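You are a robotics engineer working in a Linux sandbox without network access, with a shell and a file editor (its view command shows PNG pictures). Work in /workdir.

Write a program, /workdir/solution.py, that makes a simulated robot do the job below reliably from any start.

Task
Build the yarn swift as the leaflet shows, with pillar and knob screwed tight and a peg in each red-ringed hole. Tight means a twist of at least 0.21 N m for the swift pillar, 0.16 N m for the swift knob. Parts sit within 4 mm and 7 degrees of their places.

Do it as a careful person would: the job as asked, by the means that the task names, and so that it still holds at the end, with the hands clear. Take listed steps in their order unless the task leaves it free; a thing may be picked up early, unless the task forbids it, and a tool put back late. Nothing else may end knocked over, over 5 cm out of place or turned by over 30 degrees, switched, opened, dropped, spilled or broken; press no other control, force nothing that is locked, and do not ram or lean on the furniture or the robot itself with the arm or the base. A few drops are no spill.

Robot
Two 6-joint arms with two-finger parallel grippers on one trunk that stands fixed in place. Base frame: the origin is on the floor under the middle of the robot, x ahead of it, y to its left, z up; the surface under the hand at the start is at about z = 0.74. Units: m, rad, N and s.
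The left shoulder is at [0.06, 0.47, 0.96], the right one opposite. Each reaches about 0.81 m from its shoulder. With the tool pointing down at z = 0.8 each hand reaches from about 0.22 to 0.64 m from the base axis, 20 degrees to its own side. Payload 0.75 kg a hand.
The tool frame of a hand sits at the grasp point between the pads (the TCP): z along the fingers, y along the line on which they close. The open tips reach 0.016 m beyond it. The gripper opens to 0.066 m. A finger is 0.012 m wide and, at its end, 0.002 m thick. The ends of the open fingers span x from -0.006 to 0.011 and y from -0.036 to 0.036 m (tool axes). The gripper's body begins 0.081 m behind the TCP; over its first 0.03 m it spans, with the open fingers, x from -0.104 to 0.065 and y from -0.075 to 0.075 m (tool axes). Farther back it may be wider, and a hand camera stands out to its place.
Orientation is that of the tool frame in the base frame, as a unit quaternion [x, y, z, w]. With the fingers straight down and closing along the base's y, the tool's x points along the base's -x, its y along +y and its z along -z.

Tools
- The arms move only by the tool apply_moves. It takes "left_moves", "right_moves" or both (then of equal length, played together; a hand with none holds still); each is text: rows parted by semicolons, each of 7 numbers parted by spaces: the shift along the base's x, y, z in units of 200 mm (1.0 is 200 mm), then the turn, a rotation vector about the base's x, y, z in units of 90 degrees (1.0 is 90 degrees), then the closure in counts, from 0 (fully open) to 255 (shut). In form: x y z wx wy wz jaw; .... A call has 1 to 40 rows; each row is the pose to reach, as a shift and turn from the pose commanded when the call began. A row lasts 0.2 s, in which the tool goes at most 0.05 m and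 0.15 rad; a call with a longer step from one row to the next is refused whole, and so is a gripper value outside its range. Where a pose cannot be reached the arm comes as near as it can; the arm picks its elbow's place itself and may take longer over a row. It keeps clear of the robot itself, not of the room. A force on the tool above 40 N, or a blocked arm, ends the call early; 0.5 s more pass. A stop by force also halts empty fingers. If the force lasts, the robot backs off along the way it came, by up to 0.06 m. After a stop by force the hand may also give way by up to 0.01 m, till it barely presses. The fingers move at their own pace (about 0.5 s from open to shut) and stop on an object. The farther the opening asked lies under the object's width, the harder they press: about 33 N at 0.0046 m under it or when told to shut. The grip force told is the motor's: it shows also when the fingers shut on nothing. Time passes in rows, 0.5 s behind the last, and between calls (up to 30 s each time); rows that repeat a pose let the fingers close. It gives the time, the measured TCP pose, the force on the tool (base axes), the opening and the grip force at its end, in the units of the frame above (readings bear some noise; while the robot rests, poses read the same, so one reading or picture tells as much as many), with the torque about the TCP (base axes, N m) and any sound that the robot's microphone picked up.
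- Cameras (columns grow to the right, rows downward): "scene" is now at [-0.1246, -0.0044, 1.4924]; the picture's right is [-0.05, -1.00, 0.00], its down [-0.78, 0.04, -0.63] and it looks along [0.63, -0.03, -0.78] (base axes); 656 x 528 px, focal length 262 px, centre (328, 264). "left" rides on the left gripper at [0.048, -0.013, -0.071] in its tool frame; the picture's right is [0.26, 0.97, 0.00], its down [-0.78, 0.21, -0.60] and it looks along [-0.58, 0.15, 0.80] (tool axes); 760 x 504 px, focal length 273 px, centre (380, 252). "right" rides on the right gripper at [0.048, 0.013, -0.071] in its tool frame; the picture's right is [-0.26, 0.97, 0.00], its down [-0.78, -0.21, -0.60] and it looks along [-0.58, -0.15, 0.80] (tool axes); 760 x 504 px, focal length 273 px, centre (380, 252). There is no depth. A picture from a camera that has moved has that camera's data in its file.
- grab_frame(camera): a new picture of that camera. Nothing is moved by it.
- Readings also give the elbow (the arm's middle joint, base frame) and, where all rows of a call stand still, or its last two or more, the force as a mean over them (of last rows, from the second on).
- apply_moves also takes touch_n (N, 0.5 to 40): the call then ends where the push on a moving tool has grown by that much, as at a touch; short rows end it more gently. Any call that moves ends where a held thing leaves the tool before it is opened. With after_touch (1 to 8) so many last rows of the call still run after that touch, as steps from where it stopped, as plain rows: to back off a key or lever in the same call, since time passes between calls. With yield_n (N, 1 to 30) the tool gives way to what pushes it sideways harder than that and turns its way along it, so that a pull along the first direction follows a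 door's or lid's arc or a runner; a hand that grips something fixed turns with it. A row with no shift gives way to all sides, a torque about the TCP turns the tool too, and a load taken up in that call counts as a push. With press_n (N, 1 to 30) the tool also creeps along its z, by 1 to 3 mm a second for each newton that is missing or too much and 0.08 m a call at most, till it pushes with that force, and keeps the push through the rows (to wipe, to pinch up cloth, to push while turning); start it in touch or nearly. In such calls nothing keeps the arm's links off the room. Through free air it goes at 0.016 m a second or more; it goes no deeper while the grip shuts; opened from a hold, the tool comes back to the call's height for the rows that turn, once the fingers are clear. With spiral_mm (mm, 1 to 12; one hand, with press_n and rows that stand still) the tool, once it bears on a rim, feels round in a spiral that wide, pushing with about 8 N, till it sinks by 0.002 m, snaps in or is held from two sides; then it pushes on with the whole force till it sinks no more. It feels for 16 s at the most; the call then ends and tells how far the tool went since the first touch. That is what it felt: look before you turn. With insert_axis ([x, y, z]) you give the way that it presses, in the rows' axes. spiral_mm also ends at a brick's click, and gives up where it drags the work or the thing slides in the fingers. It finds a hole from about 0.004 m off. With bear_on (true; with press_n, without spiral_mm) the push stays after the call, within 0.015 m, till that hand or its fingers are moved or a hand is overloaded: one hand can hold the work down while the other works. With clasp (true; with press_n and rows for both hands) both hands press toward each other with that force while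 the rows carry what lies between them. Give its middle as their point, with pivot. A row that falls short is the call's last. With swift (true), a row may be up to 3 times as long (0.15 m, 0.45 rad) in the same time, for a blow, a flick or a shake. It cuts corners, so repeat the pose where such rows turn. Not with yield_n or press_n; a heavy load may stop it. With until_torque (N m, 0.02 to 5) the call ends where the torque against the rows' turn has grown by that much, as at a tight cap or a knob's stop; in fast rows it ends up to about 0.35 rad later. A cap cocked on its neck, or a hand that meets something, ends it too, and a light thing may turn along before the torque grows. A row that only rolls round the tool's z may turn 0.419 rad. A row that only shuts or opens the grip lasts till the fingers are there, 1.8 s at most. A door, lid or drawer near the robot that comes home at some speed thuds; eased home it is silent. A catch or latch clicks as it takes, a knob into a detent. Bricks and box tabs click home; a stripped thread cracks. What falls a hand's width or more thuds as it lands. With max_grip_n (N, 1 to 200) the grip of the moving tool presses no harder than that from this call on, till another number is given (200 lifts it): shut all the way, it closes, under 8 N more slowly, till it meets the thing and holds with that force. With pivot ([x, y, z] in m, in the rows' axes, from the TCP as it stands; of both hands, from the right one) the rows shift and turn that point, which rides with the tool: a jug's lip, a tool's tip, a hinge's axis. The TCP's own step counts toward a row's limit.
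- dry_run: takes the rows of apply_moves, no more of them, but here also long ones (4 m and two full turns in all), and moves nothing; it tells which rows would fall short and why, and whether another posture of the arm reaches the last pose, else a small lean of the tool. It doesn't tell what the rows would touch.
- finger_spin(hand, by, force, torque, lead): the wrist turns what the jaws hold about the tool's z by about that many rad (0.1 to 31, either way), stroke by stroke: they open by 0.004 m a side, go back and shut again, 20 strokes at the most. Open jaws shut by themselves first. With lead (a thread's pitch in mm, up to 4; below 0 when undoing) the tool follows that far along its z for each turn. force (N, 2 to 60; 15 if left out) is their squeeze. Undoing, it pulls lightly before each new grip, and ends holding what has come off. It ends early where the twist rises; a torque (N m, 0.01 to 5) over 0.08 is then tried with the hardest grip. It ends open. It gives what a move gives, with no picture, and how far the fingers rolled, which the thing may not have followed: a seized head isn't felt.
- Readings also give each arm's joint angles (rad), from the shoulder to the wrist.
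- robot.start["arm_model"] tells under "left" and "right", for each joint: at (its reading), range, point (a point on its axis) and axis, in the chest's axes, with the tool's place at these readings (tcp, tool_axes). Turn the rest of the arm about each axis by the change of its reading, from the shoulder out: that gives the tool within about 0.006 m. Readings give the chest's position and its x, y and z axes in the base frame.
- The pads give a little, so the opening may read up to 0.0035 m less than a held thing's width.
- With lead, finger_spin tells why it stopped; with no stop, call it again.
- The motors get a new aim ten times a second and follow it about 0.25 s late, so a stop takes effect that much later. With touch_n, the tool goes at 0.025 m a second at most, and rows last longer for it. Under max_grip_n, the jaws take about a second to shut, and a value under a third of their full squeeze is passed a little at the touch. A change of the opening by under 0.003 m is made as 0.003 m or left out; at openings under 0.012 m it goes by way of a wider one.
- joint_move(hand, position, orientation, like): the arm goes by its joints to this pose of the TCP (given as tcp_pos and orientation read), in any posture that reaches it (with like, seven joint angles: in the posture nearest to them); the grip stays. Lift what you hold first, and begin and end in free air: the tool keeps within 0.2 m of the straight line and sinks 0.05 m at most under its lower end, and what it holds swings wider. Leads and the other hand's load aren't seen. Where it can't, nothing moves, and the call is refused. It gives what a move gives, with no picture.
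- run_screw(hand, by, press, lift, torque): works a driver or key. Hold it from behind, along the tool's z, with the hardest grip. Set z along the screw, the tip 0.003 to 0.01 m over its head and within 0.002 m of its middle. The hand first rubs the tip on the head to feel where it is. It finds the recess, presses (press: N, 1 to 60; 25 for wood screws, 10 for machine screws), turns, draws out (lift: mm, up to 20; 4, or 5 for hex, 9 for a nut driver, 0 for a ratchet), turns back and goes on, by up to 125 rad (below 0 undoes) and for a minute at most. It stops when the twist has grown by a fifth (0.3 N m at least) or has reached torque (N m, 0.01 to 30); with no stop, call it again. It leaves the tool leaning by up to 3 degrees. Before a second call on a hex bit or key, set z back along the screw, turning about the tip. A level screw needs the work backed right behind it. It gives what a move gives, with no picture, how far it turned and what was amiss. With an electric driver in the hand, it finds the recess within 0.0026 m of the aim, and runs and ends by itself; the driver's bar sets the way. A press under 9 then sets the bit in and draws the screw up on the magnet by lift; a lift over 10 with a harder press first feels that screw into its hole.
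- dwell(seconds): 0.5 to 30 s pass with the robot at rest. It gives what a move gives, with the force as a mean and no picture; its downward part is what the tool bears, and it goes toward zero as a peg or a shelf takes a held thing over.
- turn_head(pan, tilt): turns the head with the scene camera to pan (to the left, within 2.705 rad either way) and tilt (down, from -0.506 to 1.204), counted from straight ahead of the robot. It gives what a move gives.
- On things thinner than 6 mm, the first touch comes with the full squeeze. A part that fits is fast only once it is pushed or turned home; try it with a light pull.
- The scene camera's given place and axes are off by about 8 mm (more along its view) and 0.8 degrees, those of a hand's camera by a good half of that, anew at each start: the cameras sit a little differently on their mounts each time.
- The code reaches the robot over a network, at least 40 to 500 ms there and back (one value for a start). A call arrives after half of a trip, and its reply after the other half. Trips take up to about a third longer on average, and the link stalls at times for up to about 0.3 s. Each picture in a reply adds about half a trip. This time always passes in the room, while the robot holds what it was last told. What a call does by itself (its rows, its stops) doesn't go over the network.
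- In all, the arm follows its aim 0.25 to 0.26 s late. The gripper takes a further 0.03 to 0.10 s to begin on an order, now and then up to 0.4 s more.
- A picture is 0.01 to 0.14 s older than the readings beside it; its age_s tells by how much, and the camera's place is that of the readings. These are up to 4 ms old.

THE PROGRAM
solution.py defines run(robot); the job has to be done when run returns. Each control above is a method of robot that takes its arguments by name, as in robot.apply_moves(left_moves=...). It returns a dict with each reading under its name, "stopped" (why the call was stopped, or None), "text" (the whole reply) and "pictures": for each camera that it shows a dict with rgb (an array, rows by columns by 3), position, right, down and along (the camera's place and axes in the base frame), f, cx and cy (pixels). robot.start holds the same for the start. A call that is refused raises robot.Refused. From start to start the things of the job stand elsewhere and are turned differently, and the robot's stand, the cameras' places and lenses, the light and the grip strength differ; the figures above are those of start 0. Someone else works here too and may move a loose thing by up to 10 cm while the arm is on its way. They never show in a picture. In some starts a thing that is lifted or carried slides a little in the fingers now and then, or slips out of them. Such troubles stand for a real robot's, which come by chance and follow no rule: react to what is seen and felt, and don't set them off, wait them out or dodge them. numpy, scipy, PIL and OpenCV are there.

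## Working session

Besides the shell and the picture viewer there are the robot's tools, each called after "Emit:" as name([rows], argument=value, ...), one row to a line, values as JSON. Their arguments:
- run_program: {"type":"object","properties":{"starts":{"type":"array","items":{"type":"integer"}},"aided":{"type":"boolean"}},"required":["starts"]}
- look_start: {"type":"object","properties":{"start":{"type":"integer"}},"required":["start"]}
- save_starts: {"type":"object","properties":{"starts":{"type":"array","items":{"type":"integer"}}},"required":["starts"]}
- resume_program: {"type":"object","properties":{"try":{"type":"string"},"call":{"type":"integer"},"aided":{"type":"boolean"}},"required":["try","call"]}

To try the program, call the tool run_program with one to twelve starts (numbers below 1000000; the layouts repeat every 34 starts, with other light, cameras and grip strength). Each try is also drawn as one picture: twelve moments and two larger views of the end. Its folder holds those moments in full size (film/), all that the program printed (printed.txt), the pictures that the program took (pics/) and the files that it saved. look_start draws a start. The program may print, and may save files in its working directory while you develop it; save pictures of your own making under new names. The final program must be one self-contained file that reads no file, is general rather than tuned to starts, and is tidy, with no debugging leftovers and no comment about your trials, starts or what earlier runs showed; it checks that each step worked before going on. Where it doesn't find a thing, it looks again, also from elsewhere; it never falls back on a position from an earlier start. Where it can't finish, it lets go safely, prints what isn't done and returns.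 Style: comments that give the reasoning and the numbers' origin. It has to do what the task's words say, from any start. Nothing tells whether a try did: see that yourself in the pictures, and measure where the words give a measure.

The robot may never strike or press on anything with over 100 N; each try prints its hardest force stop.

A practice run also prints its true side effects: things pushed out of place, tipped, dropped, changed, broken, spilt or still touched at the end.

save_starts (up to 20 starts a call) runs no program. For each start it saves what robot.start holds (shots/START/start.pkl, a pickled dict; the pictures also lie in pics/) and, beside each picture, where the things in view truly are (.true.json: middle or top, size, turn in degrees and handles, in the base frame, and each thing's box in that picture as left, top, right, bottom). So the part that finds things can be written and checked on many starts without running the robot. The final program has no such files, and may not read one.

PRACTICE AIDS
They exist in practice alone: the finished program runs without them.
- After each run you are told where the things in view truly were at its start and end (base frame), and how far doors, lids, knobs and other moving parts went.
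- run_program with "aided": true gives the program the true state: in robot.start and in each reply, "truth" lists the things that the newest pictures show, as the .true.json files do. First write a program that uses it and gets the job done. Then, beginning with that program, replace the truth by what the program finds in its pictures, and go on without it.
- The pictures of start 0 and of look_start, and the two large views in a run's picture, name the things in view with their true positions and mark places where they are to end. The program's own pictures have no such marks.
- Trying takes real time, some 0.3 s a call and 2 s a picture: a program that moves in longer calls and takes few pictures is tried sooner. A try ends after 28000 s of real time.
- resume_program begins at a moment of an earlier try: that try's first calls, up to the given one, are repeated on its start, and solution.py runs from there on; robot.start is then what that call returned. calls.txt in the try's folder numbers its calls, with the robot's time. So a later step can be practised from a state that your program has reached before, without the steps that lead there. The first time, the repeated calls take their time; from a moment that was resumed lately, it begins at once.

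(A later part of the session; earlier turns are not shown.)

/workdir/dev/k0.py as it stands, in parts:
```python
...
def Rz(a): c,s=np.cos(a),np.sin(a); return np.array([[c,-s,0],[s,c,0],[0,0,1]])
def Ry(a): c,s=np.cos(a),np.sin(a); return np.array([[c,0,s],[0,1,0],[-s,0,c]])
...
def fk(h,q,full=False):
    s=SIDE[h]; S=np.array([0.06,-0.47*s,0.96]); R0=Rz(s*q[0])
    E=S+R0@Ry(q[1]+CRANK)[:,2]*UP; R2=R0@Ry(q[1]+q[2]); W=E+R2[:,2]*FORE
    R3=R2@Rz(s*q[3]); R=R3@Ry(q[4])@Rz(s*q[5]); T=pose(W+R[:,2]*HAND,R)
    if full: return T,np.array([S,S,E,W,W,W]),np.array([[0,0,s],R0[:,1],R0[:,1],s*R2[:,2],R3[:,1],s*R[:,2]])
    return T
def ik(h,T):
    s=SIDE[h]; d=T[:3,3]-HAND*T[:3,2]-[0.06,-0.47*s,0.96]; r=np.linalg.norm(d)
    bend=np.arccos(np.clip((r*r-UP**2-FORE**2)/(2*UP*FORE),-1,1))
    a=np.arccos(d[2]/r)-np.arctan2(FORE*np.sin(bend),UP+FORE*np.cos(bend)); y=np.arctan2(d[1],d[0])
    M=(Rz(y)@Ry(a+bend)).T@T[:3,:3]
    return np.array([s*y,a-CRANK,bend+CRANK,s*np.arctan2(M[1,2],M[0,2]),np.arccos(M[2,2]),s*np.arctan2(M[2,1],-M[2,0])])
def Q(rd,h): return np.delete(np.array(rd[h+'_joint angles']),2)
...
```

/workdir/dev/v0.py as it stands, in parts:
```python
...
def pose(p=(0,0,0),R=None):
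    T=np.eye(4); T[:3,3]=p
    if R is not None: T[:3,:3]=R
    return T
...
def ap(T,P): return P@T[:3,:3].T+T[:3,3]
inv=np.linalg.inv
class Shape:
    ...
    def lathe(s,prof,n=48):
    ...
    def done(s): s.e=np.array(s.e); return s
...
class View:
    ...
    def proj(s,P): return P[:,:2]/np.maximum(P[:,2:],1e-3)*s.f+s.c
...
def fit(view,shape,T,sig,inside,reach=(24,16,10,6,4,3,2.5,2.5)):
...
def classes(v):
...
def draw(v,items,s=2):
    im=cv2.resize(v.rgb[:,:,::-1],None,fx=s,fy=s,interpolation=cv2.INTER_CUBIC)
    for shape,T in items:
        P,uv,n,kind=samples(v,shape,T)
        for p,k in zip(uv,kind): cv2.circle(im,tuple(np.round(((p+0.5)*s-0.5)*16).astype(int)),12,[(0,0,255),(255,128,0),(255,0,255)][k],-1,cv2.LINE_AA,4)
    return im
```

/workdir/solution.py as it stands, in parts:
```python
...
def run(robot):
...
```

```bash
cd /workdir; cat dev/t4.py; cat dev/t5.py; cat dev/t2.py; cat dev/tile.py; cat solution.py; cat shots/5/pics/*scene*.true.json | head -120
```

```text
import sys; sys.path.insert(0,'/workdir/dev')
from k0 import *
np.set_printoptions(precision=1,suppress=True,linewidth=200)
L=[l for l in pickle.load(open('/workdir/runs/007_start5/log.pkl','rb')) if 'pic' in l]
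def arm(up):
    s=bar(.32,.03,.018,up,ch=.0015,cl=.0004).circle((0,0,.009 if up else .018),.0044)
    for g in(-1,1):
        for x in(.085,.114,.143): s.circle((g*x,0,.018),.0051)
        s.circle((g*.114,0,.018),.0113)
    return s.done()
foot=bar(.24,.036,.022,1).lathe([(0,.022),(.003,.022),(.003,.034),(0,.034)]).done(); cross=bar(.24,.036,.022,0).circle((0,0,.022),.0038).done(); lo=arm(1); up=arm(0)
B=[(foot,[0.387,-0.013],89,'green'),(cross,[0.462,-0.4786],20-.16,'green'),(lo,[0.4335,-0.327],2,'pale'),(up,[0.4725,-0.3838],.13,'pale')]
out=[]
for i,l in enumerate(L):
    v=View(l['pic']); classes(v); h=l['h']
    for k,(sh,p,yaw,c) in enumerate(B):
        W=pose([*p,0.74],rot([0,0,np.radians(yaw)])); T0=inv(v.T)@W
        if T0[2,3]<0.08 or np.linalg.norm(T0[:3,3])>0.32: continue
        T,H,q=fit(v,sh,T0,[.01]*3+[.08]*3,v.cl[c],(40,30,24,16,10,6,4,3,2.5,2.5))
        if H is None: continue
        cam=W@inv(T); d=diff(cam,v.T)
        out.append((i,k,T,H,q,W,v.T,h,Q(l['rd'],h),l['tag'],ik(h,l['cmd']),TP(l['rd'],h)))
        print(i,l['tag'],h[0],k,'q %.2f'%q,d[:3]*1000,np.degrees(d[3:]),np.round(cam[:3,3]*1000,1))
pickle.dump(out,open('/workdir/dev/res.pkl','wb'))
import sys; sys.path.insert(0,'/workdir/dev')
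from k0 import *
from scipy.optimize import least_squares
np.set_printoptions(precision=2,suppress=True,linewidth=200)
D=pickle.load(open('/workdir/dev/res.pkl','rb'))
def torques(h,q):
    T,P,A=fk(h,q,True); g=np.array([0,0,-9.81]); tau=np.zeros(6)
    ms=[(0.8,(P[1]+P[2])/2,1),(0.7,(P[2]+P[3])/2,2),(0.8,T[:3,3]-0.11*T[:3,2],5)]
    for m,c,last in ms:
        for j in range(last+1): tau[j]+=A[j]@np.cross(c-P[j],m*g)
    return tau
for h in('right','left'):
    d=[x for x in D if x[7]==h and (x[9]=='rnd' or x[0] in(0,6,18))]
    M0=np.mean([inv(fk(h,x[8]))@x[6] for x in d],0); M0=pose(M0[:3,3],Rot.from_matrix(M0[:3,:3]).as_matrix()); print(M0)
    def cam(x,p):
        q=x[8]; qt=q+p[:6]+p[6:12]*torques(h,q)
        C=fk(h,qt)@bump(M0,p[12:18]); return pose(p[18:21],rot(p[21:24]))@C
    def fun(p,sig,raw=False):
        out=[p/sig]; r=[]
        for x in d:
            W=bump(x[5],np.r_[p[24+3*x[1]:26+3*x[1]],0,0,0,p[26+3*x[1]]])
            Tp=inv(cam(x,p))@W; e=diff(Tp,x[2]); r.append(e)
            C=inv(x[3]+np.eye(6)*10)*9+np.diag(np.r_[[.0007]*3,[.003]*3]**2)
            out.append(np.linalg.solve(np.linalg.cholesky(C),e))
        if raw: return np.array(r),np.array(out[1:])
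        return np.concatenate(out)
    for name,sig in (('off+mount',np.r_[[.05]*6,[1e-7]*6,[.005]*3,[.01]*3,[1e-7]*6]),('+sag',np.r_[[.05]*6,[.02]*6,[.005]*3,[.01]*3,[1e-7]*6]),('+base',np.r_[[.05]*6,[.02]*6,[.005]*3,[.01]*3,[.005]*3,[.01]*3])):
        sig=np.r_[sig,np.tile([.0004,.0004,.005],4)]
        s=least_squares(fun,np.zeros(36),args=(sig,),loss='cauchy',f_scale=1.5,x_scale=sig)
        r,z=fun(s.x,sig,True); p=s.x*1000
        print(h,name,'cost %.1f'%s.cost,'off',p[:6],'sag',p[6:12],'mount',p[12:18],'base',p[18:24]); print('   med|res|',np.median(abs(r),0)*[1e3,1e3,1e3,57,57,57], 'n',len(d))
print(torques('right',D[0][8]))
import sys; sys.path.insert(0,'/workdir/dev')
from v0 import *
L=pickle.load(open('/workdir/runs/006_start5/log.pkl','rb'))
res={(i,k):T for i,k,T in pickle.load(open('/workdir/dev/res.pkl','rb'))}
def rect(v,T,O,ex,ey,xr,yr,s=1e-4,grid=0.005):
    X,Y=np.meshgrid(np.arange(*xr,s),np.arange(*yr,s))
    P=np.array(O)+X[...,None]*np.array(ex)+Y[...,None]*np.array(ey)
    uv=v.proj(ap(T,P.reshape(-1,3))).reshape(*X.shape,2).astype('f')
    im=cv2.remap(v.rgb[:,:,::-1].copy(),uv[...,0].copy(),uv[...,1].copy(),cv2.INTER_CUBIC)
    im=(255*(im/255.)**0.7).astype(np.uint8)
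    for x in np.arange(np.ceil(xr[0]/grid)*grid,xr[1],grid):
        c=int(round((x-xr[0])/s)); im[::4,min(c,im.shape[1]-1)]=(255,255,0); cv2.putText(im,'%d'%round(x*1000),(c+1,12),0,0.4,(0,0,255),1)
    for y in np.arange(np.ceil(yr[0]/grid)*grid,yr[1],grid):
        c=int(round((y-yr[0])/s)); im[min(c,im.shape[0]-1),::4]=(255,255,0); cv2.putText(im,'%d'%round(y*1000),(1,c-1),0,0.4,(0,0,255),1)
    return im
if __name__=='__main__':
    V=lambda i:View(L[i][2])
    X,Y,Z=np.eye(3)
    r1=rect(V(13),res[13,3],[0,0,.018],X,Y,(-0.165,0.015),(-.02,.02))
    r2=rect(V(9),res[9,2],[0,0,.018],X,Y,(-0.015,0.165),(-.02,.02))
    r3=np.hstack([rect(V(9),res[9,2],[0,0,.009],X,Y,(-0.03,0.03),(-.02,.02)),rect(V(0),res[0,0],[0,0,.011],X,Y,(-0.03,0.03),(-.02,.02)),rect(V(12),res[12,1],[0,0,.022],X,Y,(-0.03,0.03),(-.02,.02))])
    r4=np.hstack([rect(V(12),res[12,3],[0,-.015,0],X,Z,(-0.03,0.03),(-.005,.035)),rect(V(0),res[0,0],[0,0,0],X,Z,(-0.03,0.03),(-.0,.04)),rect(V(13),res[13,1],[0,.018,0],X,Z,(-0.03,0.03),(-.005,.035))])
    cv2.imwrite('/workdir/dev/t.png',np.vstack([r[:400,:1800] for r in(r1,r2,r3,r4)]))
import sys,cv2,numpy as np
# usage: tile.py out cols scale files...
out,cols,sc=sys.argv[1],int(sys.argv[2]),float(sys.argv[3])
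ims=[]
for f in sys.argv[4:]:
    im=cv2.imread(f); im=cv2.resize(im,(int(760*sc),int(504*sc)),interpolation=cv2.INTER_AREA if sc<1 else cv2.INTER_CUBIC)
    cv2.putText(im,f.split('/')[-1],(5,18),0,0.6,(0,0,255),2); ims.append(im)
while len(ims)%cols: ims.append(ims[0]*0)
cv2.imwrite(out,np.vstack([np.hstack(ims[i:i+cols]) for i in range(0,len(ims),cols)]))
import sys,time; sys.path.insert(0,'/workdir/dev')
from k0 import *
np.set_printoptions(suppress=True,linewidth=200)
def run(robot):
    b=J(robot)
    def jm(h,T):
        b.last=robot.joint_move(hand=h,position=list(T[:3,3]),orientation=list(Rot.from_matrix(T[:3,:3]).as_quat()),like=list(np.insert(ik(h,T),2,0))); b.cmd[h]=T; b.note(h,'jm')
    for h,y in(('left',.5),('right',-.65)):
        jm(h,tool([0.40,y,0.92],0,-20))
        b.rows(h,[b.cmd[h]]*2,'still')
        for jaw in (0,64,128,192,255):
            b.rows(h,[b.cmd[h]]*2,'jaw%d'%jaw,jaw=jaw); b.shot(h)
        b.rows(h,[b.cmd[h]]*2,'jaw0',jaw=0)
    b.go('left',tool([0.33,0.10,0.98],-90,75))
    for yaw in(0,90,180):
        b.go('right',tool([0.33,-0.13,0.87],yaw),'pose'); b.shot('left')
    b.go('left',tool([0.33,0.40,0.98]))
    rng=np.random.default_rng(0)
    A=np.array([.016,.03,.024,.016,.008,.016])
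    h='right'
    for p,yaw,pit in(([0.39,-0.035,0.83],10,0),([0.39,-0.035,0.83],170,0),([0.35,-0.4,0.83],0,0),([0.6,-0.4,0.83],90,0),([0.5,-0.05,0.85],45,30),([0.3,-0.45,0.9],-90,0)):
        q=ik(h,tool(p,yaw,pit))
        for s in(1,-1):
            b.goq(h,q-s*0.06,'pre'); b.goq(h,q,'dir%+d'%s); b.rows(h,[b.cmd[h]]*4,'rest%+d'%s)
    b.save()
{"time_s": 0.0, "things": [{"name": "studded swift foot", "centre": [0.387, -0.013, 0.757], "size": [0.24, 0.036, 0.034], "yaw": 89.0, "tilt": 0, "foot_top_z": [0.74, 0.774], "box": [286, 326, 368, 342]}, {"name": "cross foot", "centre": [0.462, -0.479, 0.751], "size": [0.24, 0.036, 0.022], "yaw": 20.0, "tilt": 180, "foot_top_z": [0.74, 0.762], "box": [441, 281, 505, 343]}, {"name": "bearing ring", "centre": [0.302, 0.141, 0.744], "size": [0.034, 0.034, 0.009], "yaw": 3.0, "tilt": 0, "foot_top_z": [0.74, 0.749], "box": [266, 358, 279, 371]}, {"name": "swift arm", "centre": [0.434, -0.327, 0.749], "size": [0.32, 0.03, 0.018], "yaw": 2.0, "tilt": 0, "foot_top_z": [0.74, 0.758], "box": [407, 280, 451, 368]}, {"name": "swift arm", "centre": [0.472, -0.384, 0.749], "size": [0.32, 0.03, 0.018], "yaw": 0.0, "tilt": 180, "foot_top_z": [0.74, 0.758], "box": [421, 272, 464, 354]}, {"name": "yarn peg", "centre": [0.4, 0.383, 0.793], "size": [0.018, 0.018, 0.099], "yaw": -68.0, "tilt": 0, "foot_top_z": [0.744, 0.843], "box": [180, 315, 195, 336]}, {"name": "yarn peg", "centre": [0.419, 0.336, 0.793], "size": [0.018, 0.018, 0.099], "yaw": -68.0, "tilt": 0, "foot_top_z": [0.744, 0.843], "box": [199, 309, 213, 330]}, {"name": "yarn peg", "centre": [0.437, 0.29, 0.793], "size": [0.018, 0.018, 0.099], "yaw": -68.0, "tilt": 0, "foot_top_z": [0.744, 0.843], "box": [217, 303, 229, 325]}, {"name": "yarn peg", "centre": [0.456, 0.243, 0.793], "size":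 [0.018, 0.018, 0.099], "yaw": -68.0, "tilt": 0, "foot_top_z": [0.744, 0.843], "box": [235, 298, 246, 319]}, {"name": "swift pillar", "centre": [0.306, 0.346, 0.756], "size": [0.032, 0.032, 0.089], "yaw": -113.0, "tilt": 89, "foot_top_z": [0.739, 0.773], "box": [182, 357, 214, 375]}, {"name": "swift knob", "centre": [0.454, 0.146, 0.752], "size": [0.028, 0.028, 0.024], "yaw": -117.0, "tilt": 0, "foot_top_z": [0.74, 0.764], "box": [270, 313, 280, 323]}, {"name": "peg block", "centre": [0.428, 0.313, 0.75], "size": [0.2, 0.06, 0.02], "yaw": -68.0, "tilt": 0, "foot_top_z": [0.74, 0.76], "box": [183, 308, 254, 349]}, {"name": "leaflet", "centre": [0.692, 0.068, 0.873], "size": [0.42, 0.193, 0.265], "yaw": -84.0, "tilt": 0, "foot_top_z": [0.74, 1.005], "box": [230, 193, 362, 292]}]}
```

Emit:
look_start(start=5)

```text
clock: 0.0
left_tcp_pos: [0.4339, 0.3163, 1.0058]
left_orientation: [0.001, 1.0, 0.004, -0.009]
left_wrist_force: [-0.4, -0.2, -0.1]
left_torque: [0.02, 0.0, -0.01]
left_width: 0.066
left_grasp_force: 0.0
left_joint angles: [0.389, 0.175, 0.0, 1.529, 0.0, 1.459, 0.386]
left_elbow: [0.163, 0.428, 1.2449]
right_tcp_pos: [0.276, -0.0858, 1.0685]
right_orientation: [-0.003, 1.0, -0.01, -0.006]
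right_wrist_force: [1.0, -0.3, -1.1]
right_torque: [0.0, 0.02, -0.02]
right_width: 0.066
right_grasp_force: 0.0
right_joint angles: [1.058, 0.309, 0.0, 1.127, 0.002, 1.728, 1.052]
right_elbow: [0.1318, -0.3409, 1.2279]
chest position: [0.0, -0.0001, 0.96]
chest axes: [[1.0, -0.0004, 0.0], [0.0004, 1.0, 0.0], [0.0, 0.0, 1.0]]
head pan, tilt: [-0.047, 0.747]
pictures: runs/009_start5/pics/000_scene.png, runs/009_start5/pics/000_right.png, runs/009_start5/pics/000_left.png
```

```bash
cd /workdir; ls runs/006_start5 runs/006_start5/pics | head -80; cat dev/top.py; python3 dev/tile.py dev/m0.png 3 0.8 runs/006_start5/pics/1{06,08,10,12,14,16}_left.png
```

```text
runs/006_start5:
calls.txt
film
film.png
log.pkl
pics
printed.txt
solution.py

runs/006_start5/pics:
000_left.json
000_left.png
000_right.json
000_right.png
000_scene.json
000_scene.png
055_right.json
055_right.png
057_right.json
057_right.png
060_right.json
060_right.png
062_right.json
062_right.png
065_right.json
065_right.png
067_right.json
067_right.png
070_right.json
070_right.png
072_right.json
072_right.png
074_right.json
074_right.png
077_right.json
077_right.png
079_right.json
079_right.png
081_right.json
081_right.png
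084_right.json
084_right.png
087_right.json
087_right.png
089_right.json
089_right.png
092_right.json
092_right.png
094_left.json
094_left.png
096_left.json
096_left.png
099_left.json
099_left.png
101_left.json
101_left.png
103_left.json
103_left.png
106_left.json
106_left.png
108_left.json
108_left.png
111_left.json
111_left.png
114_left.json
114_left.png
116_left.json
116_left.png
118_left.json
118_left.png
121_left.json
121_left.png
123_left.json
123_left.png
import pickle,cv2,numpy as np,sys
ims=[]
s_=0.0036
for s in range(int(sys.argv[1]),int(sys.argv[2])):
    d=pickle.load(open(f'shots/{s}/start.pkl','rb')); j=d['pictures']['scene']
    Y,X=np.meshgrid(np.arange(0.72,-0.72,-s_),np.arange(1.0,0.1,-s_))
    W=np.stack([X,Y,X*0+0.75],-1)-j['position']
    z=W@j['along']; mx=W@j['right']/z*j['f']+j['cx']; my=W@j['down']/z*j['f']+j['cy']
    im=cv2.remap(j['rgb'][:,:,::-1].copy(),mx.astype('f'),my.astype('f'),cv2.INTER_CUBIC)
    for sy in(0.47,-0.47):
        cv2.circle(im,(int((0.72-sy)/s_),int((1.0-0.06)/s_)),int(0.585/s_),(255,0,0),1)
    cv2.putText(im,str(s),(5,25),0,0.8,(0,0,255),2)
    ims.append(im)
while len(ims)%4: ims.append(ims[0]*0)
cv2.imwrite(sys.argv[3],np.vstack([np.hstack(ims[i:i+4]) for i in range(0,len(ims),4)]))[ WARN:0@0.033] global loadsave.cpp:275 findDecoder imread_('runs/006_start5/pics/110_left.png'): can't open/read file: check file path/integrity
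Traceback (most recent call last):
  File "/workdir/dev/tile.py", line 6, in <module>
    im=cv2.imread(f); im=cv2.resize(im,(int(760*sc),int(504*sc)),interpolation=cv2.INTER_AREA if sc<1 else cv2.INTER_CUBIC)
                         ~~~~~~~~~~^^^^^^^^^^^^^^^^^^^^^^^^^^^^^^^^^^^^^^^^^^^^^^^^^^^^^^^^^^^^^^^^^^^^^^^^^^^^^^^^^^^^^^^^
cv2.error: OpenCV(4.12.0) /io/opencv/modules/imgproc/src/resize.cpp:4208: error: (-215:Assertion failed) !ssize.empty() in function 'resize'
```

View /workdir/dev/m0.png

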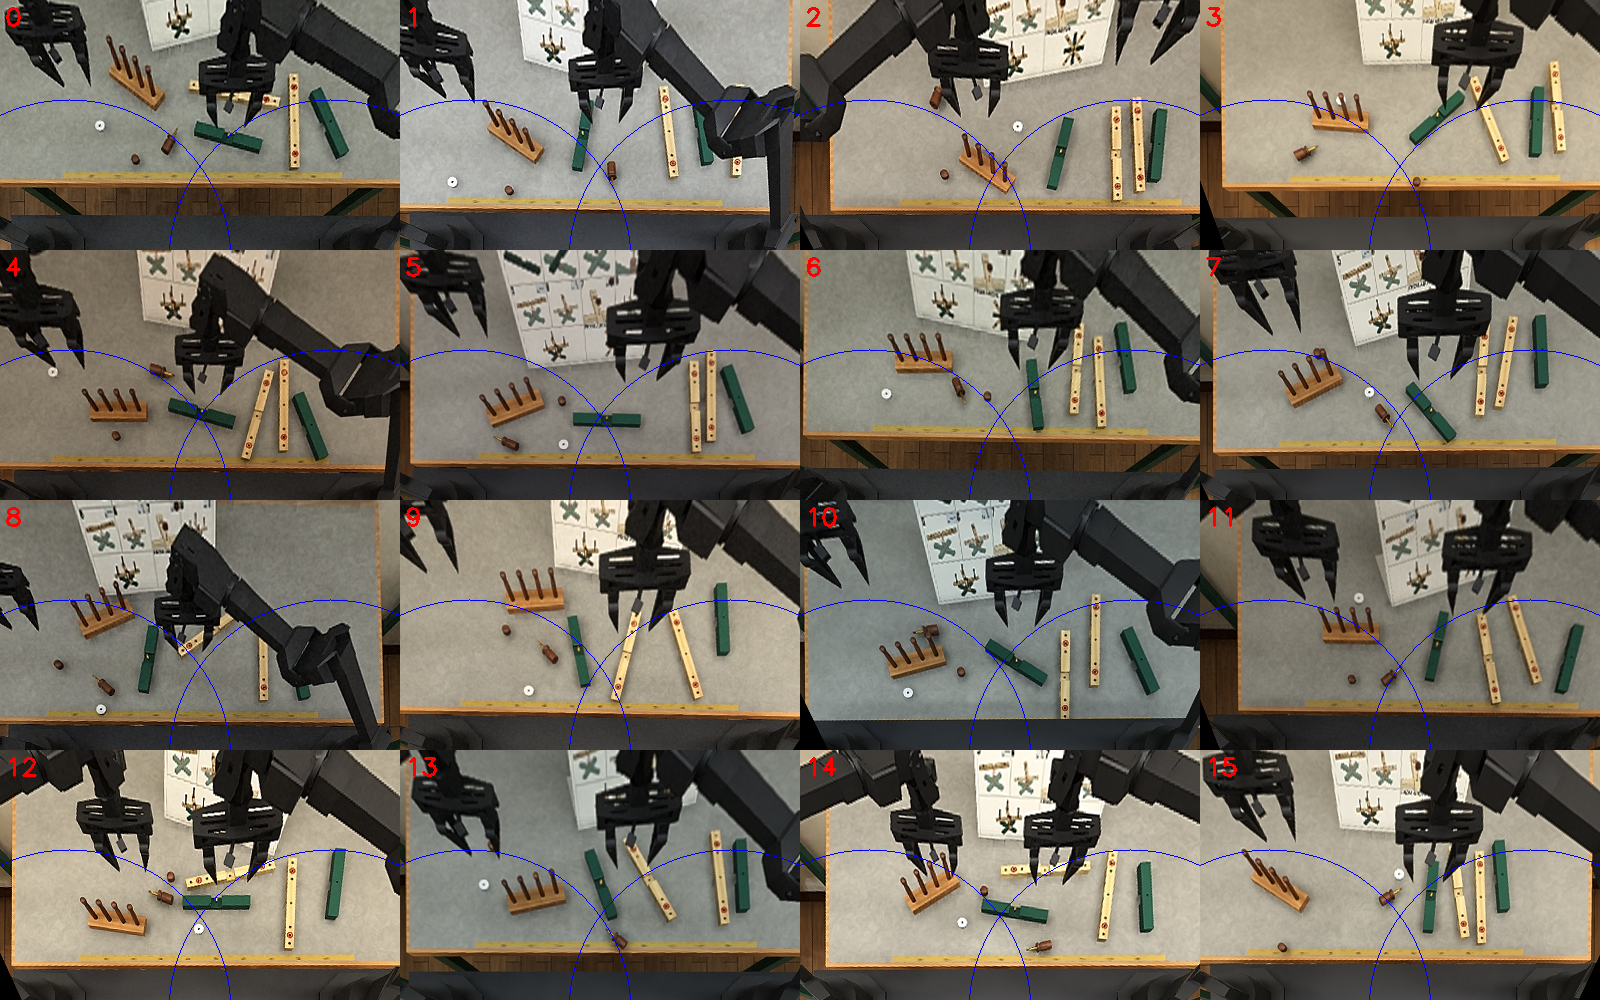

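```bash
cd /workdir; python3 dev/tile.py dev/m2.png 3 0.85 runs/006_start5/pics/{094,096,099,101,103,106,108,111,114,116,118,121}_left.png
```

```text
(no output)
```

View /workdir/dev/m2.png

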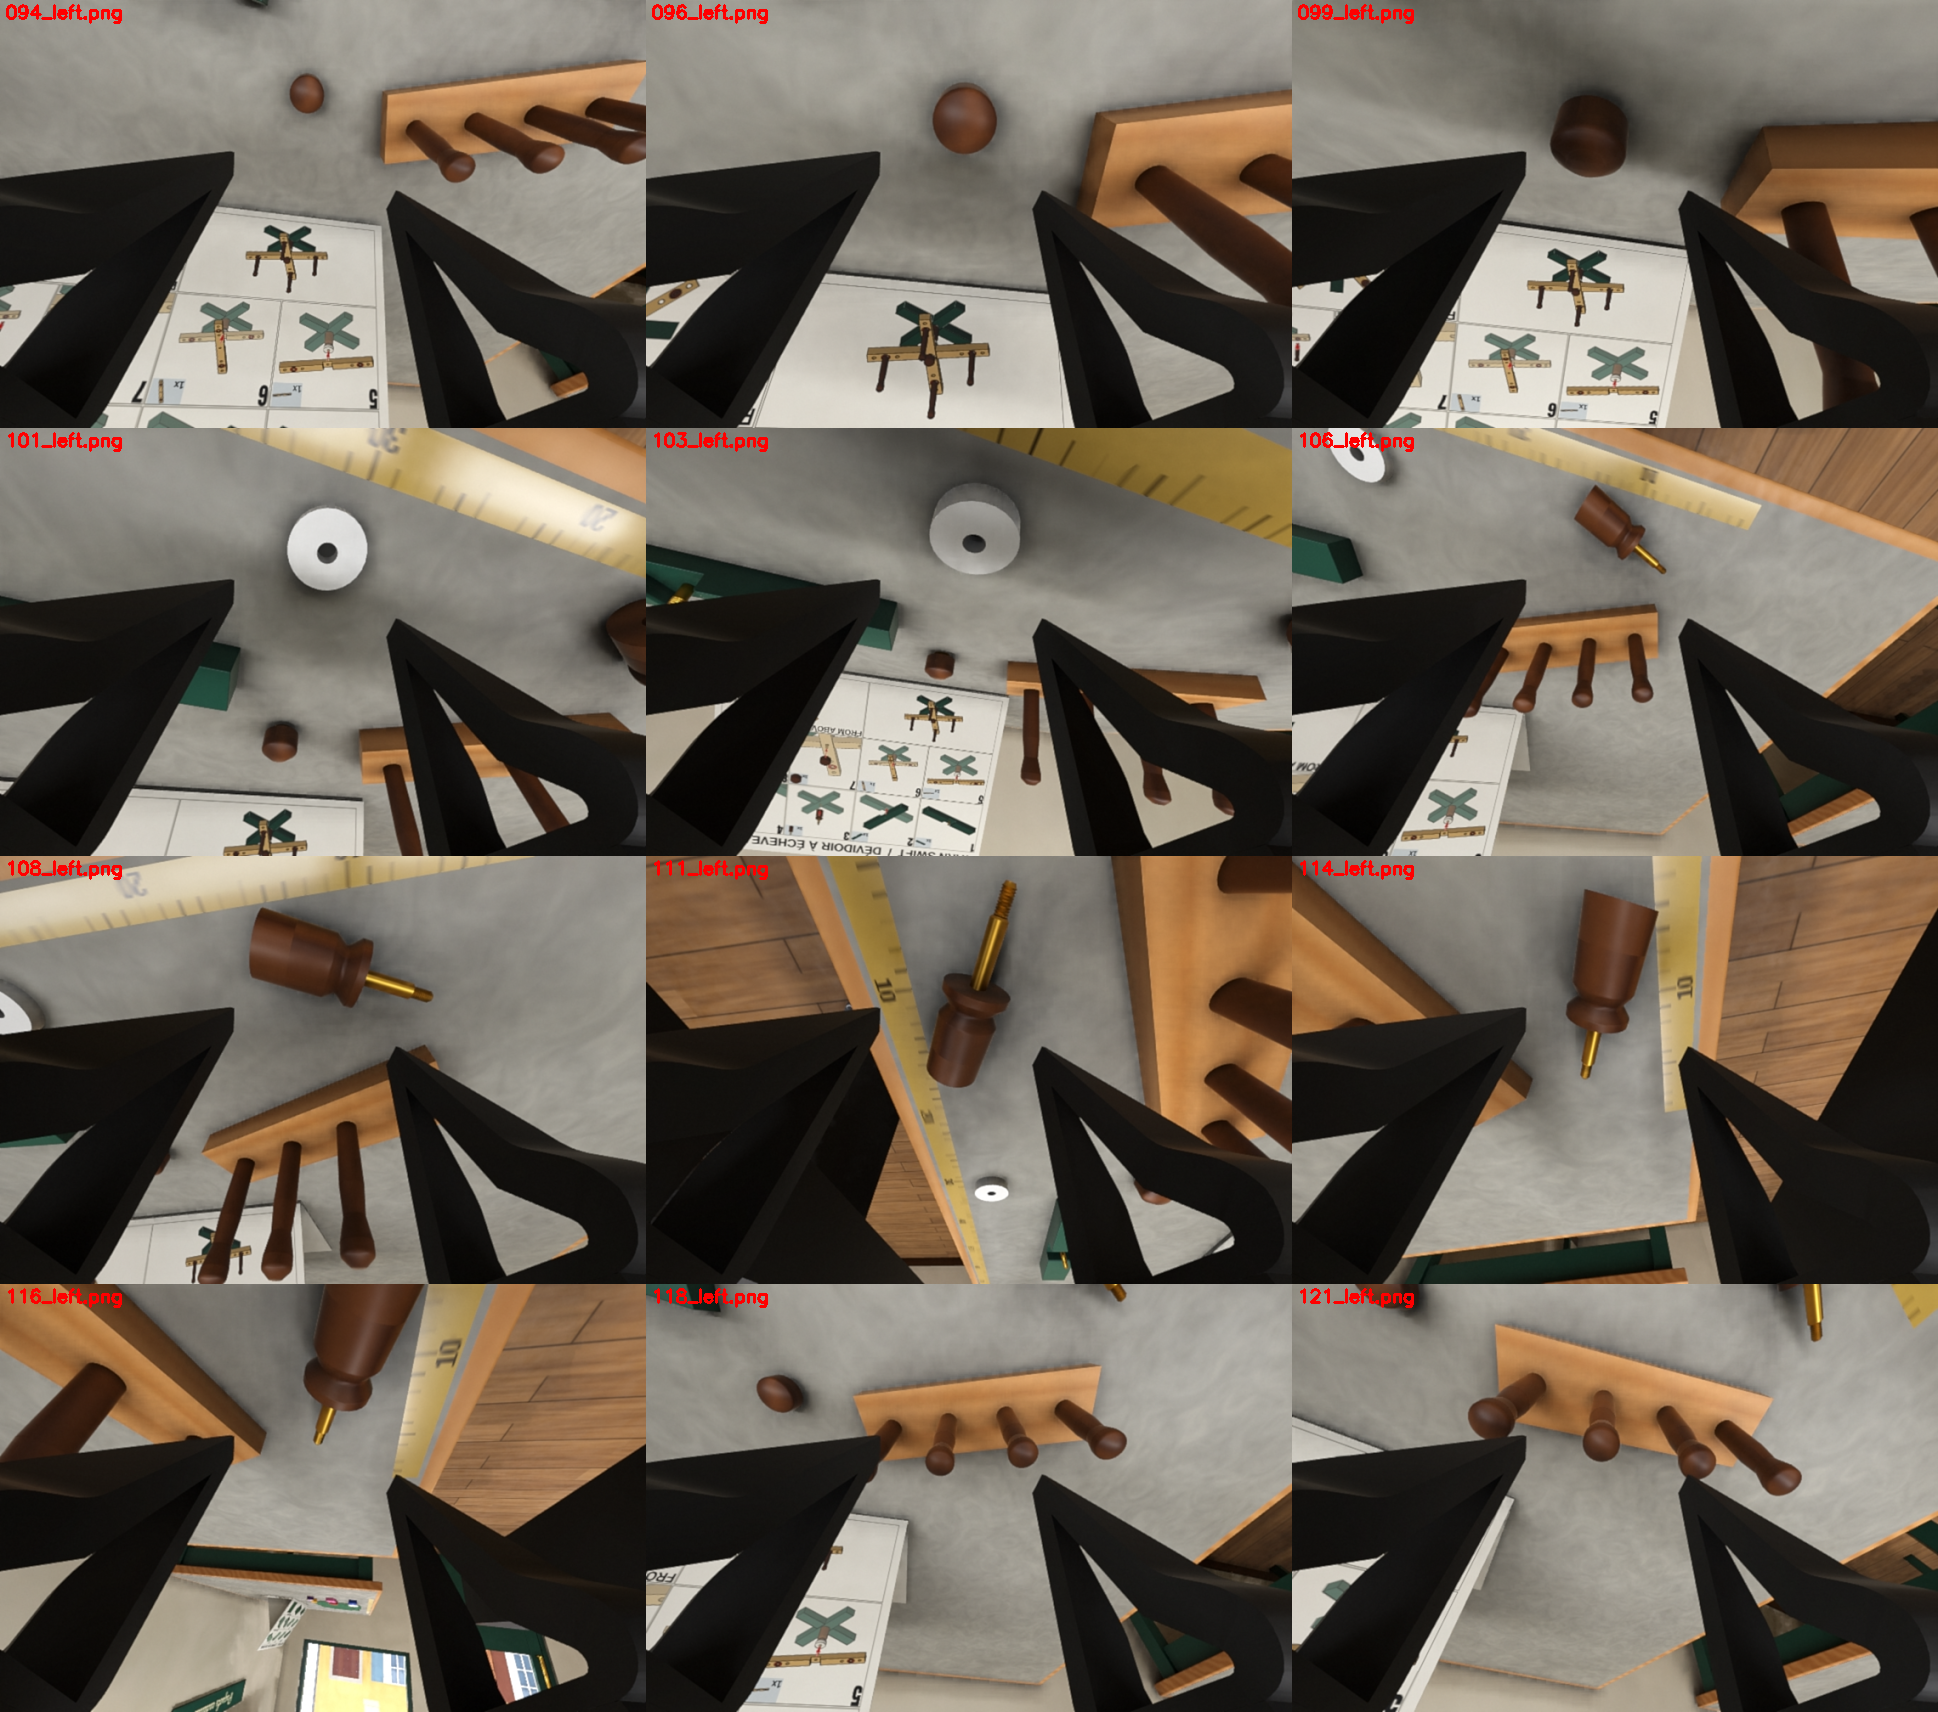

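View /workdir/dev/m1.png

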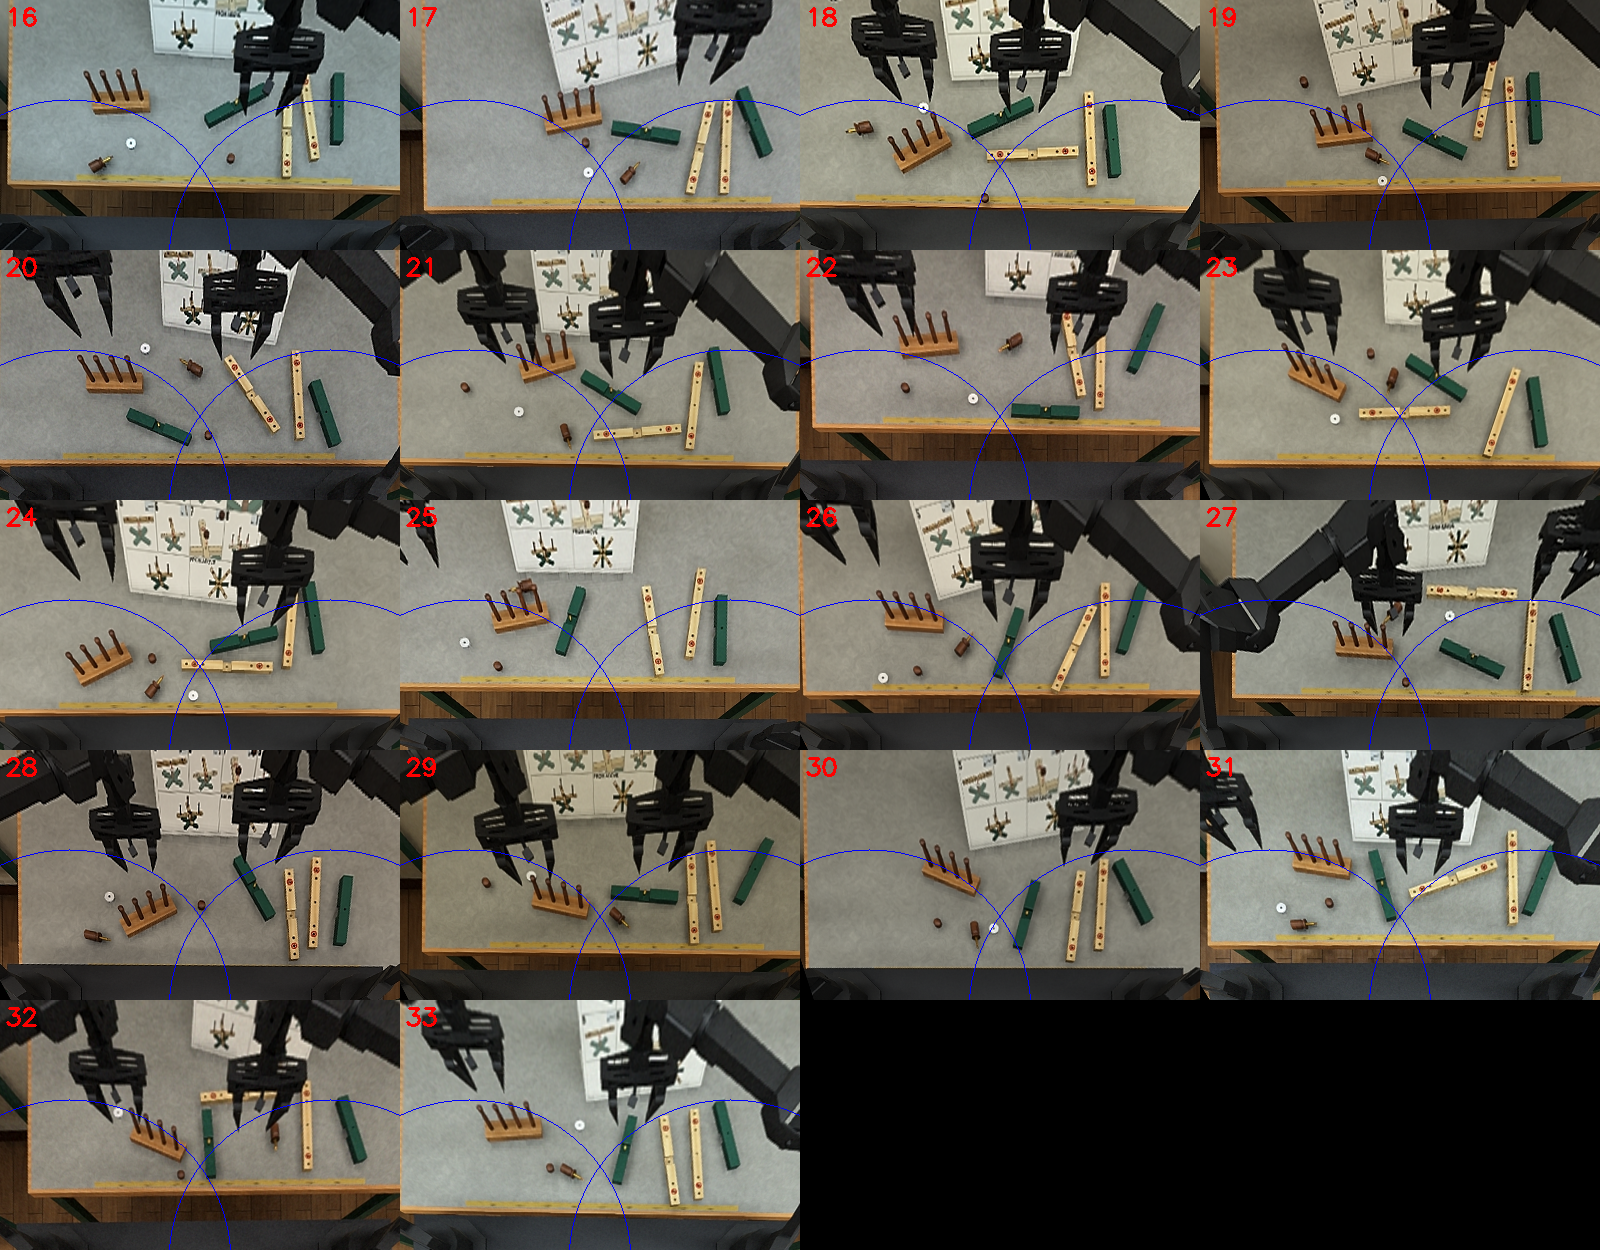

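```bash
cd /workdir; export OMP_NUM_THREADS=1; cat > dev/t6.py <<'E'
import sys; sys.path.insert(0,'/workdir/dev')
from k0 import *
np.set_printoptions(precision=2,suppress=True,linewidth=200)
import json,glob
for run in('007_start5','008_start30'):
    L=pickle.load(open(f'/workdir/runs/{run}/log.pkl','rb'))
    rows=[]
    for l in L:
        h=l['h']; rd=l['rd']; q=Q(rd,h); T,P,A=fk(h,q,True)
        Jm=np.c_[np.cross(A,T[:3,3]-P),A]
        tau=Jm@np.r_[rd[h+'_wrist_force'],rd[h+'_torque']]
        lead=(ik(h,l['cmd'])-q)*1000
        if run[2]=='8' and l['tag'][:3] in('dir','res'): print(l['tag'],lead,tau)
        rows.append((h,lead,tau,q))
    for h in('right','left'):
        r=[x for x in rows if x[0]==h and abs(x[1]).max()<60]
        le=np.array([x[1] for x in r]); ta=np.array([x[2] for x in r])
        g=np.array([[1,np.sin(x[3][1]+.2),np.sin(x[3][1]+x[3][2])] for x in r])
        out=[]
        for j in range(6):
            X=np.c_[le[:,j]/1000,g]; c=np.linalg.lstsq(X,ta[:,j],rcond=None)[0]; out.append((c[0],np.std(ta[:,j]-X@c),np.std(ta[:,j])))
        print(run,h,len(r),'\n',np.array(out).T)
print(sorted({t['foot_top_z'][0] for f in glob.glob('shots/*/pics/*scene*.true.json') for t in json.load(open(f))['things'] if 'foot' in t['name']}))
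E
python3 dev/t6.py
cat > dev/t7.py <<'E'
import sys; sys.path.insert(0,'/workdir/dev')
from k0 import *
L=pickle.load(open('/workdir/runs/006_start5/log.pkl','rb'))
for i,l in enumerate(L): print(i,l[0],l[1][l[0]+'_tcp_pos'],[ (t['name'],t['centre'],t['yaw']) for t in l[3] if 'pillar' in t['name']] if isinstance(l[3],list) else l[3].keys())
E
python3 dev/t7.py | tail -15
```

```text
007_start5 right 73 
 [[ -5.01  23.18 -34.61  -0.36   3.14  -2.54]
 [  0.3    0.47   1.56   0.14   1.22   0.06]
 [  0.31   0.59   1.76   0.14   1.25   0.07]]
007_start5 left 16 
 [[ -4.15   3.66 -28.43   0.94  14.73   1.22]
 [  0.45   0.18   0.99   0.11   0.79   0.04]
 [  0.54   0.26   1.52   0.11   1.17   0.05]]
dir+1 [ -0.2  -10.52   5.92   2.    -0.81   9.27] [ 0.23 -0.69 -0.35  0.04 -0.03 -0.02]
rest+1 [ -0.2  -12.52   3.92   2.    -1.81   7.27] [-0.02 -0.68 -0.32 -0.09  0.04 -0.09]
dir-1 [ -0.2  -34.52 -19.08  -3.    -3.81  -2.73] [-0.29  1.12  0.58 -0.02  0.02  0.05]
rest-1 [ -0.2  -32.52 -19.08  -3.    -3.81  -2.73] [ 0.08  0.93  0.24  0.07 -0.21  0.07]
dir+1 [ 1.8  -6.52 -8.08  5.    6.19  5.74] [-0.2  -1.21 -0.88 -0.11 -0.2   0.  ]
rest+1 [  1.8   -8.52 -10.08   3.     6.19   3.74] [ 0.02 -0.61 -0.06 -0.07  0.22 -0.09]
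dir-1 [  3.8  -36.52 -22.08  -2.     1.19  -3.26] [ 0.    1.35  0.57  0.07 -0.14  0.04]
rest-1 [  3.8  -34.52 -21.08   0.     1.19  -3.26] [ 0.33  0.56  0.08  0.15 -0.19  0.03]
dir+1 [ 6.85 -4.38  5.56 -0.   -2.59  4.85] [-0.03 -0.63 -0.59 -0.1  -0.15 -0.06]
rest+1 [ 4.85 -6.38  3.56 -0.   -5.59  4.85] [-0.19 -0.51 -0.2  -0.1   0.06 -0.02]
dir-1 [ -6.15 -23.38  -5.44  -0.   -14.59  -6.15] [0.03 0.56 0.35 0.14 0.02 0.08]
rest-1 [ -4.15 -20.38  -3.44   2.   -11.59  -4.15] [0.   0.71 0.58 0.05 0.07 0.02]
dir+1 [ -0.09 -12.61   3.54   3.     0.66   5.11] [-0.06 -0.85 -0.09 -0.08  0.29 -0.04]
rest+1 [ -0.09 -14.61   3.54   3.    -2.34   5.11] [-0.05 -0.27  0.02 -0.06  0.11 -0.06]
dir-1 [ -2.09 -37.61 -21.46  -3.     6.66  -6.89] [-0.14  1.4   0.5   0.03 -0.17  0.07]
rest-1 [ -2.09 -37.61 -21.46  -3.     9.66  -5.89] [ 0.25  0.89 -0.08  0.14 -0.46  0.07]
dir+1 [  0.57  -4.63 -15.97   7.57   8.9    4.65] [-0.53 -1.36 -0.92 -0.2  -0.31 -0.09]
rest+1 [  0.57  -4.63 -16.97   1.57   6.9    4.65] [-0.19 -0.48 -0.19 -0.08 -0.04 -0.04]
dir-1 [  1.57 -27.63 -20.97  -1.43 -14.1   -7.35] [0.16 1.27 0.75 0.13 0.2  0.08]
rest-1 [  1.57 -25.63 -18.97  -1.43  -7.1    2.65] [ 0.17  0.99 -0.02  0.08 -0.24  0.05]
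dir+1 [10.14  0.14 -1.35 -0.    4.8  11.94] [-0.16 -0.31 -0.3  -0.22 -0.04 -0.08]
rest+1 [ 8.14 -1.86 -1.35 -3.   -0.2  11.94] [-0.3  -0.35 -0.3  -0.34 -0.03 -0.08]
dir-1 [-10.86 -13.86 -20.35  -5.     4.8   -9.06] [ 0.02  0.45  0.33  0.09 -0.04  0.04]
rest-1 [-10.86 -13.86 -19.35  -3.     6.8   -9.06] [0.23 0.48 0.79 0.3  0.18 0.07]
008_start30 right 47 
 [[-15.02 -59.34 -40.96 -17.43  -7.03  -7.14]
 [  0.21   0.51   0.59   0.12   0.39   0.04]
 [  0.22   0.81   0.69   0.13   0.39   0.06]]
008_start30 left 10 
 [[-94.89 -97.26  77.48  -5.25 -88.52  -7.62]
 [  0.08   0.15   0.3    0.06   0.12   0.02]
 [  0.31   0.49   0.32   0.12   0.3    0.04]]
[0.74]
14 right [0.4582, -0.3997, 0.89] [('swift pillar', [0.306, 0.346, 0.756], -113.0)]
15 right [0.3364, -0.3982, 0.8325] [('swift pillar', [0.306, 0.346, 0.756], -113.0)]
16 left [0.4654, 0.1551, 0.8975] [('swift pillar', [0.306, 0.346, 0.756], -113.0)]
17 left [0.4737, 0.1481, 0.7948] [('swift pillar', [0.306, 0.346, 0.756], -113.0)]
18 left [0.4587, 0.1533, 0.7781] [('swift pillar', [0.306, 0.346, 0.756], -113.0)]
19 left [0.3229, 0.1385, 0.7842] [('swift pillar', [0.306, 0.346, 0.756], -113.0)]
20 left [0.3101, 0.1381, 0.7847] [('swift pillar', [0.306, 0.346, 0.756], -113.0)]
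21 left [0.3143, 0.3302, 0.8983] [('swift pillar', [0.306, 0.346, 0.756], -113.0)]
22 left [0.3244, 0.3255, 0.8087] [('swift pillar', [0.306, 0.346, 0.756], -113.0)]
23 left [0.3002, 0.3332, 0.7961] [('swift pillar', [0.306, 0.346, 0.756], -113.0)]
24 left [0.3052, 0.3498, 0.7993] [('swift pillar', [0.306, 0.346, 0.756], -113.0)]
25 left [0.3118, 0.3513, 0.8119] [('swift pillar', [0.306, 0.346, 0.756], -113.0)]
26 left [0.4183, 0.2979, 0.8967] [('swift pillar', [0.306, 0.346, 0.756], -113.0)]
27 left [0.439, 0.2927, 0.8747] [('swift pillar', [0.306, 0.346, 0.756], -113.0)]
28 left [0.4246, 0.289, 0.8719] [('swift pillar', [0.306, 0.346, 0.756], -113.0)]
```

```bash
cd /workdir; export OMP_NUM_THREADS=1; cat > dev/t7.py <<'E'
import sys; sys.path.insert(0,'/workdir/dev')
from k0 import *
np.set_printoptions(precision=2,suppress=True,linewidth=200)
L=pickle.load(open('/workdir/runs/006_start5/log.pkl','rb'))
def unroll(v,T,zr,rmax,s=1e-4):
    # picture resampled so that a lathe's outline shows as radius over height (tangent rays)
    eye=inv(T)[:3,3]; d=np.hypot(*eye[:2]); e=np.r_[eye[:2]/d,0]; n=np.array([-e[1],e[0],0])
    Z,Rr=np.meshgrid(np.arange(*zr,s),np.arange(-rmax,rmax,s))
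    sn=Rr/d; P=(Rr*sn)[...,None]*e+(Rr*np.sqrt(1-sn**2))[...,None]*n+Z[...,None]*[0,0,1]
    uv=v.proj(ap(T,P.reshape(-1,3))).reshape(*Z.shape,2).astype('f')
    im=cv2.remap(v.rgb[:,:,::-1].copy(),uv[...,0].copy(),uv[...,1].copy(),cv2.INTER_CUBIC)
    im=(255*(im/255.)**0.7).astype(np.uint8)
    for x in np.arange(0,zr[1],.005):
        c=int(round((x-zr[0])/s)); im[::4,min(c,im.shape[1]-1)]=(255,255,0); cv2.putText(im,'%d'%round(x*1000),(c+1,12),0,0.4,(0,0,255),1)
    for y in np.arange(-.02,.0201,.005):
        c=int(round((y+rmax)/s))
        if 0<=c<len(im): im[c,::4]=(255,255,0)
    return im
if __name__=='__main__':
  mm=lambda p:[(a/1000,b/1000) for a,b in p]
  pil=Shape().lathe(mm([(0,0),(16,0),(16,31),(11,40),(15,45),(15,50),(4,50),(4,79),(3,79),(3,89),(0,89)])).done()
  out=[]
  for i in(21,22,23,24):
    v=View(L[i][2]); classes(v); best=None
    for yaw in (67-90+k for k in (90,)):
      for dx in(-.01,0,.01):
       for dy in(-.01,0,.01):
        a=np.array([np.cos(np.radians(yaw)),np.sin(np.radians(yaw)),0])
        W=pose(np.array([.306+dx,.346+dy,.756])-a*.0445,Rz(np.radians(yaw))@Ry(np.pi/2))
        ins=np.maximum(v.cl['brown'],v.cl['pale'])
        T,H,q=fit(v,pil,inv(v.T)@W,[.01]*3+[.1]*3,ins,(30,24,16,10,6,4,3,2.5,2.5))
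        if best is None or q>best[0]: best=(q,T)
    print(i,best[0],(v.T@best[1])[:3,2:].T)
    im=draw(v,[(pil,best[1])],2); c=v.proj(ap(best[1],np.array([[0,0,.04]])))[0]*2
    crop=cv2.getRectSubPix(im,(600,400),tuple(c))
    out.append(np.hstack([unroll(v,best[1],(-.005,.095),.02)[:400,:1000],crop]))
  cv2.imwrite('dev/t.png',np.vstack(out))
E
python3 dev/t7.py
```

```text
21 0.7338709677419355 [[0.39 0.92 0.01]
 [0.29 0.3  0.76]]
22 0.5586854460093896 [[0.42 0.91 0.01]
 [0.29 0.3  0.76]]
23 0.5231316725978647 [[0.41 0.91 0.05]
 [0.29 0.3  0.76]]
24 0.5882352941176471 [[ 0.4   0.91 -0.  ]
 [ 0.29  0.3   0.76]]
```

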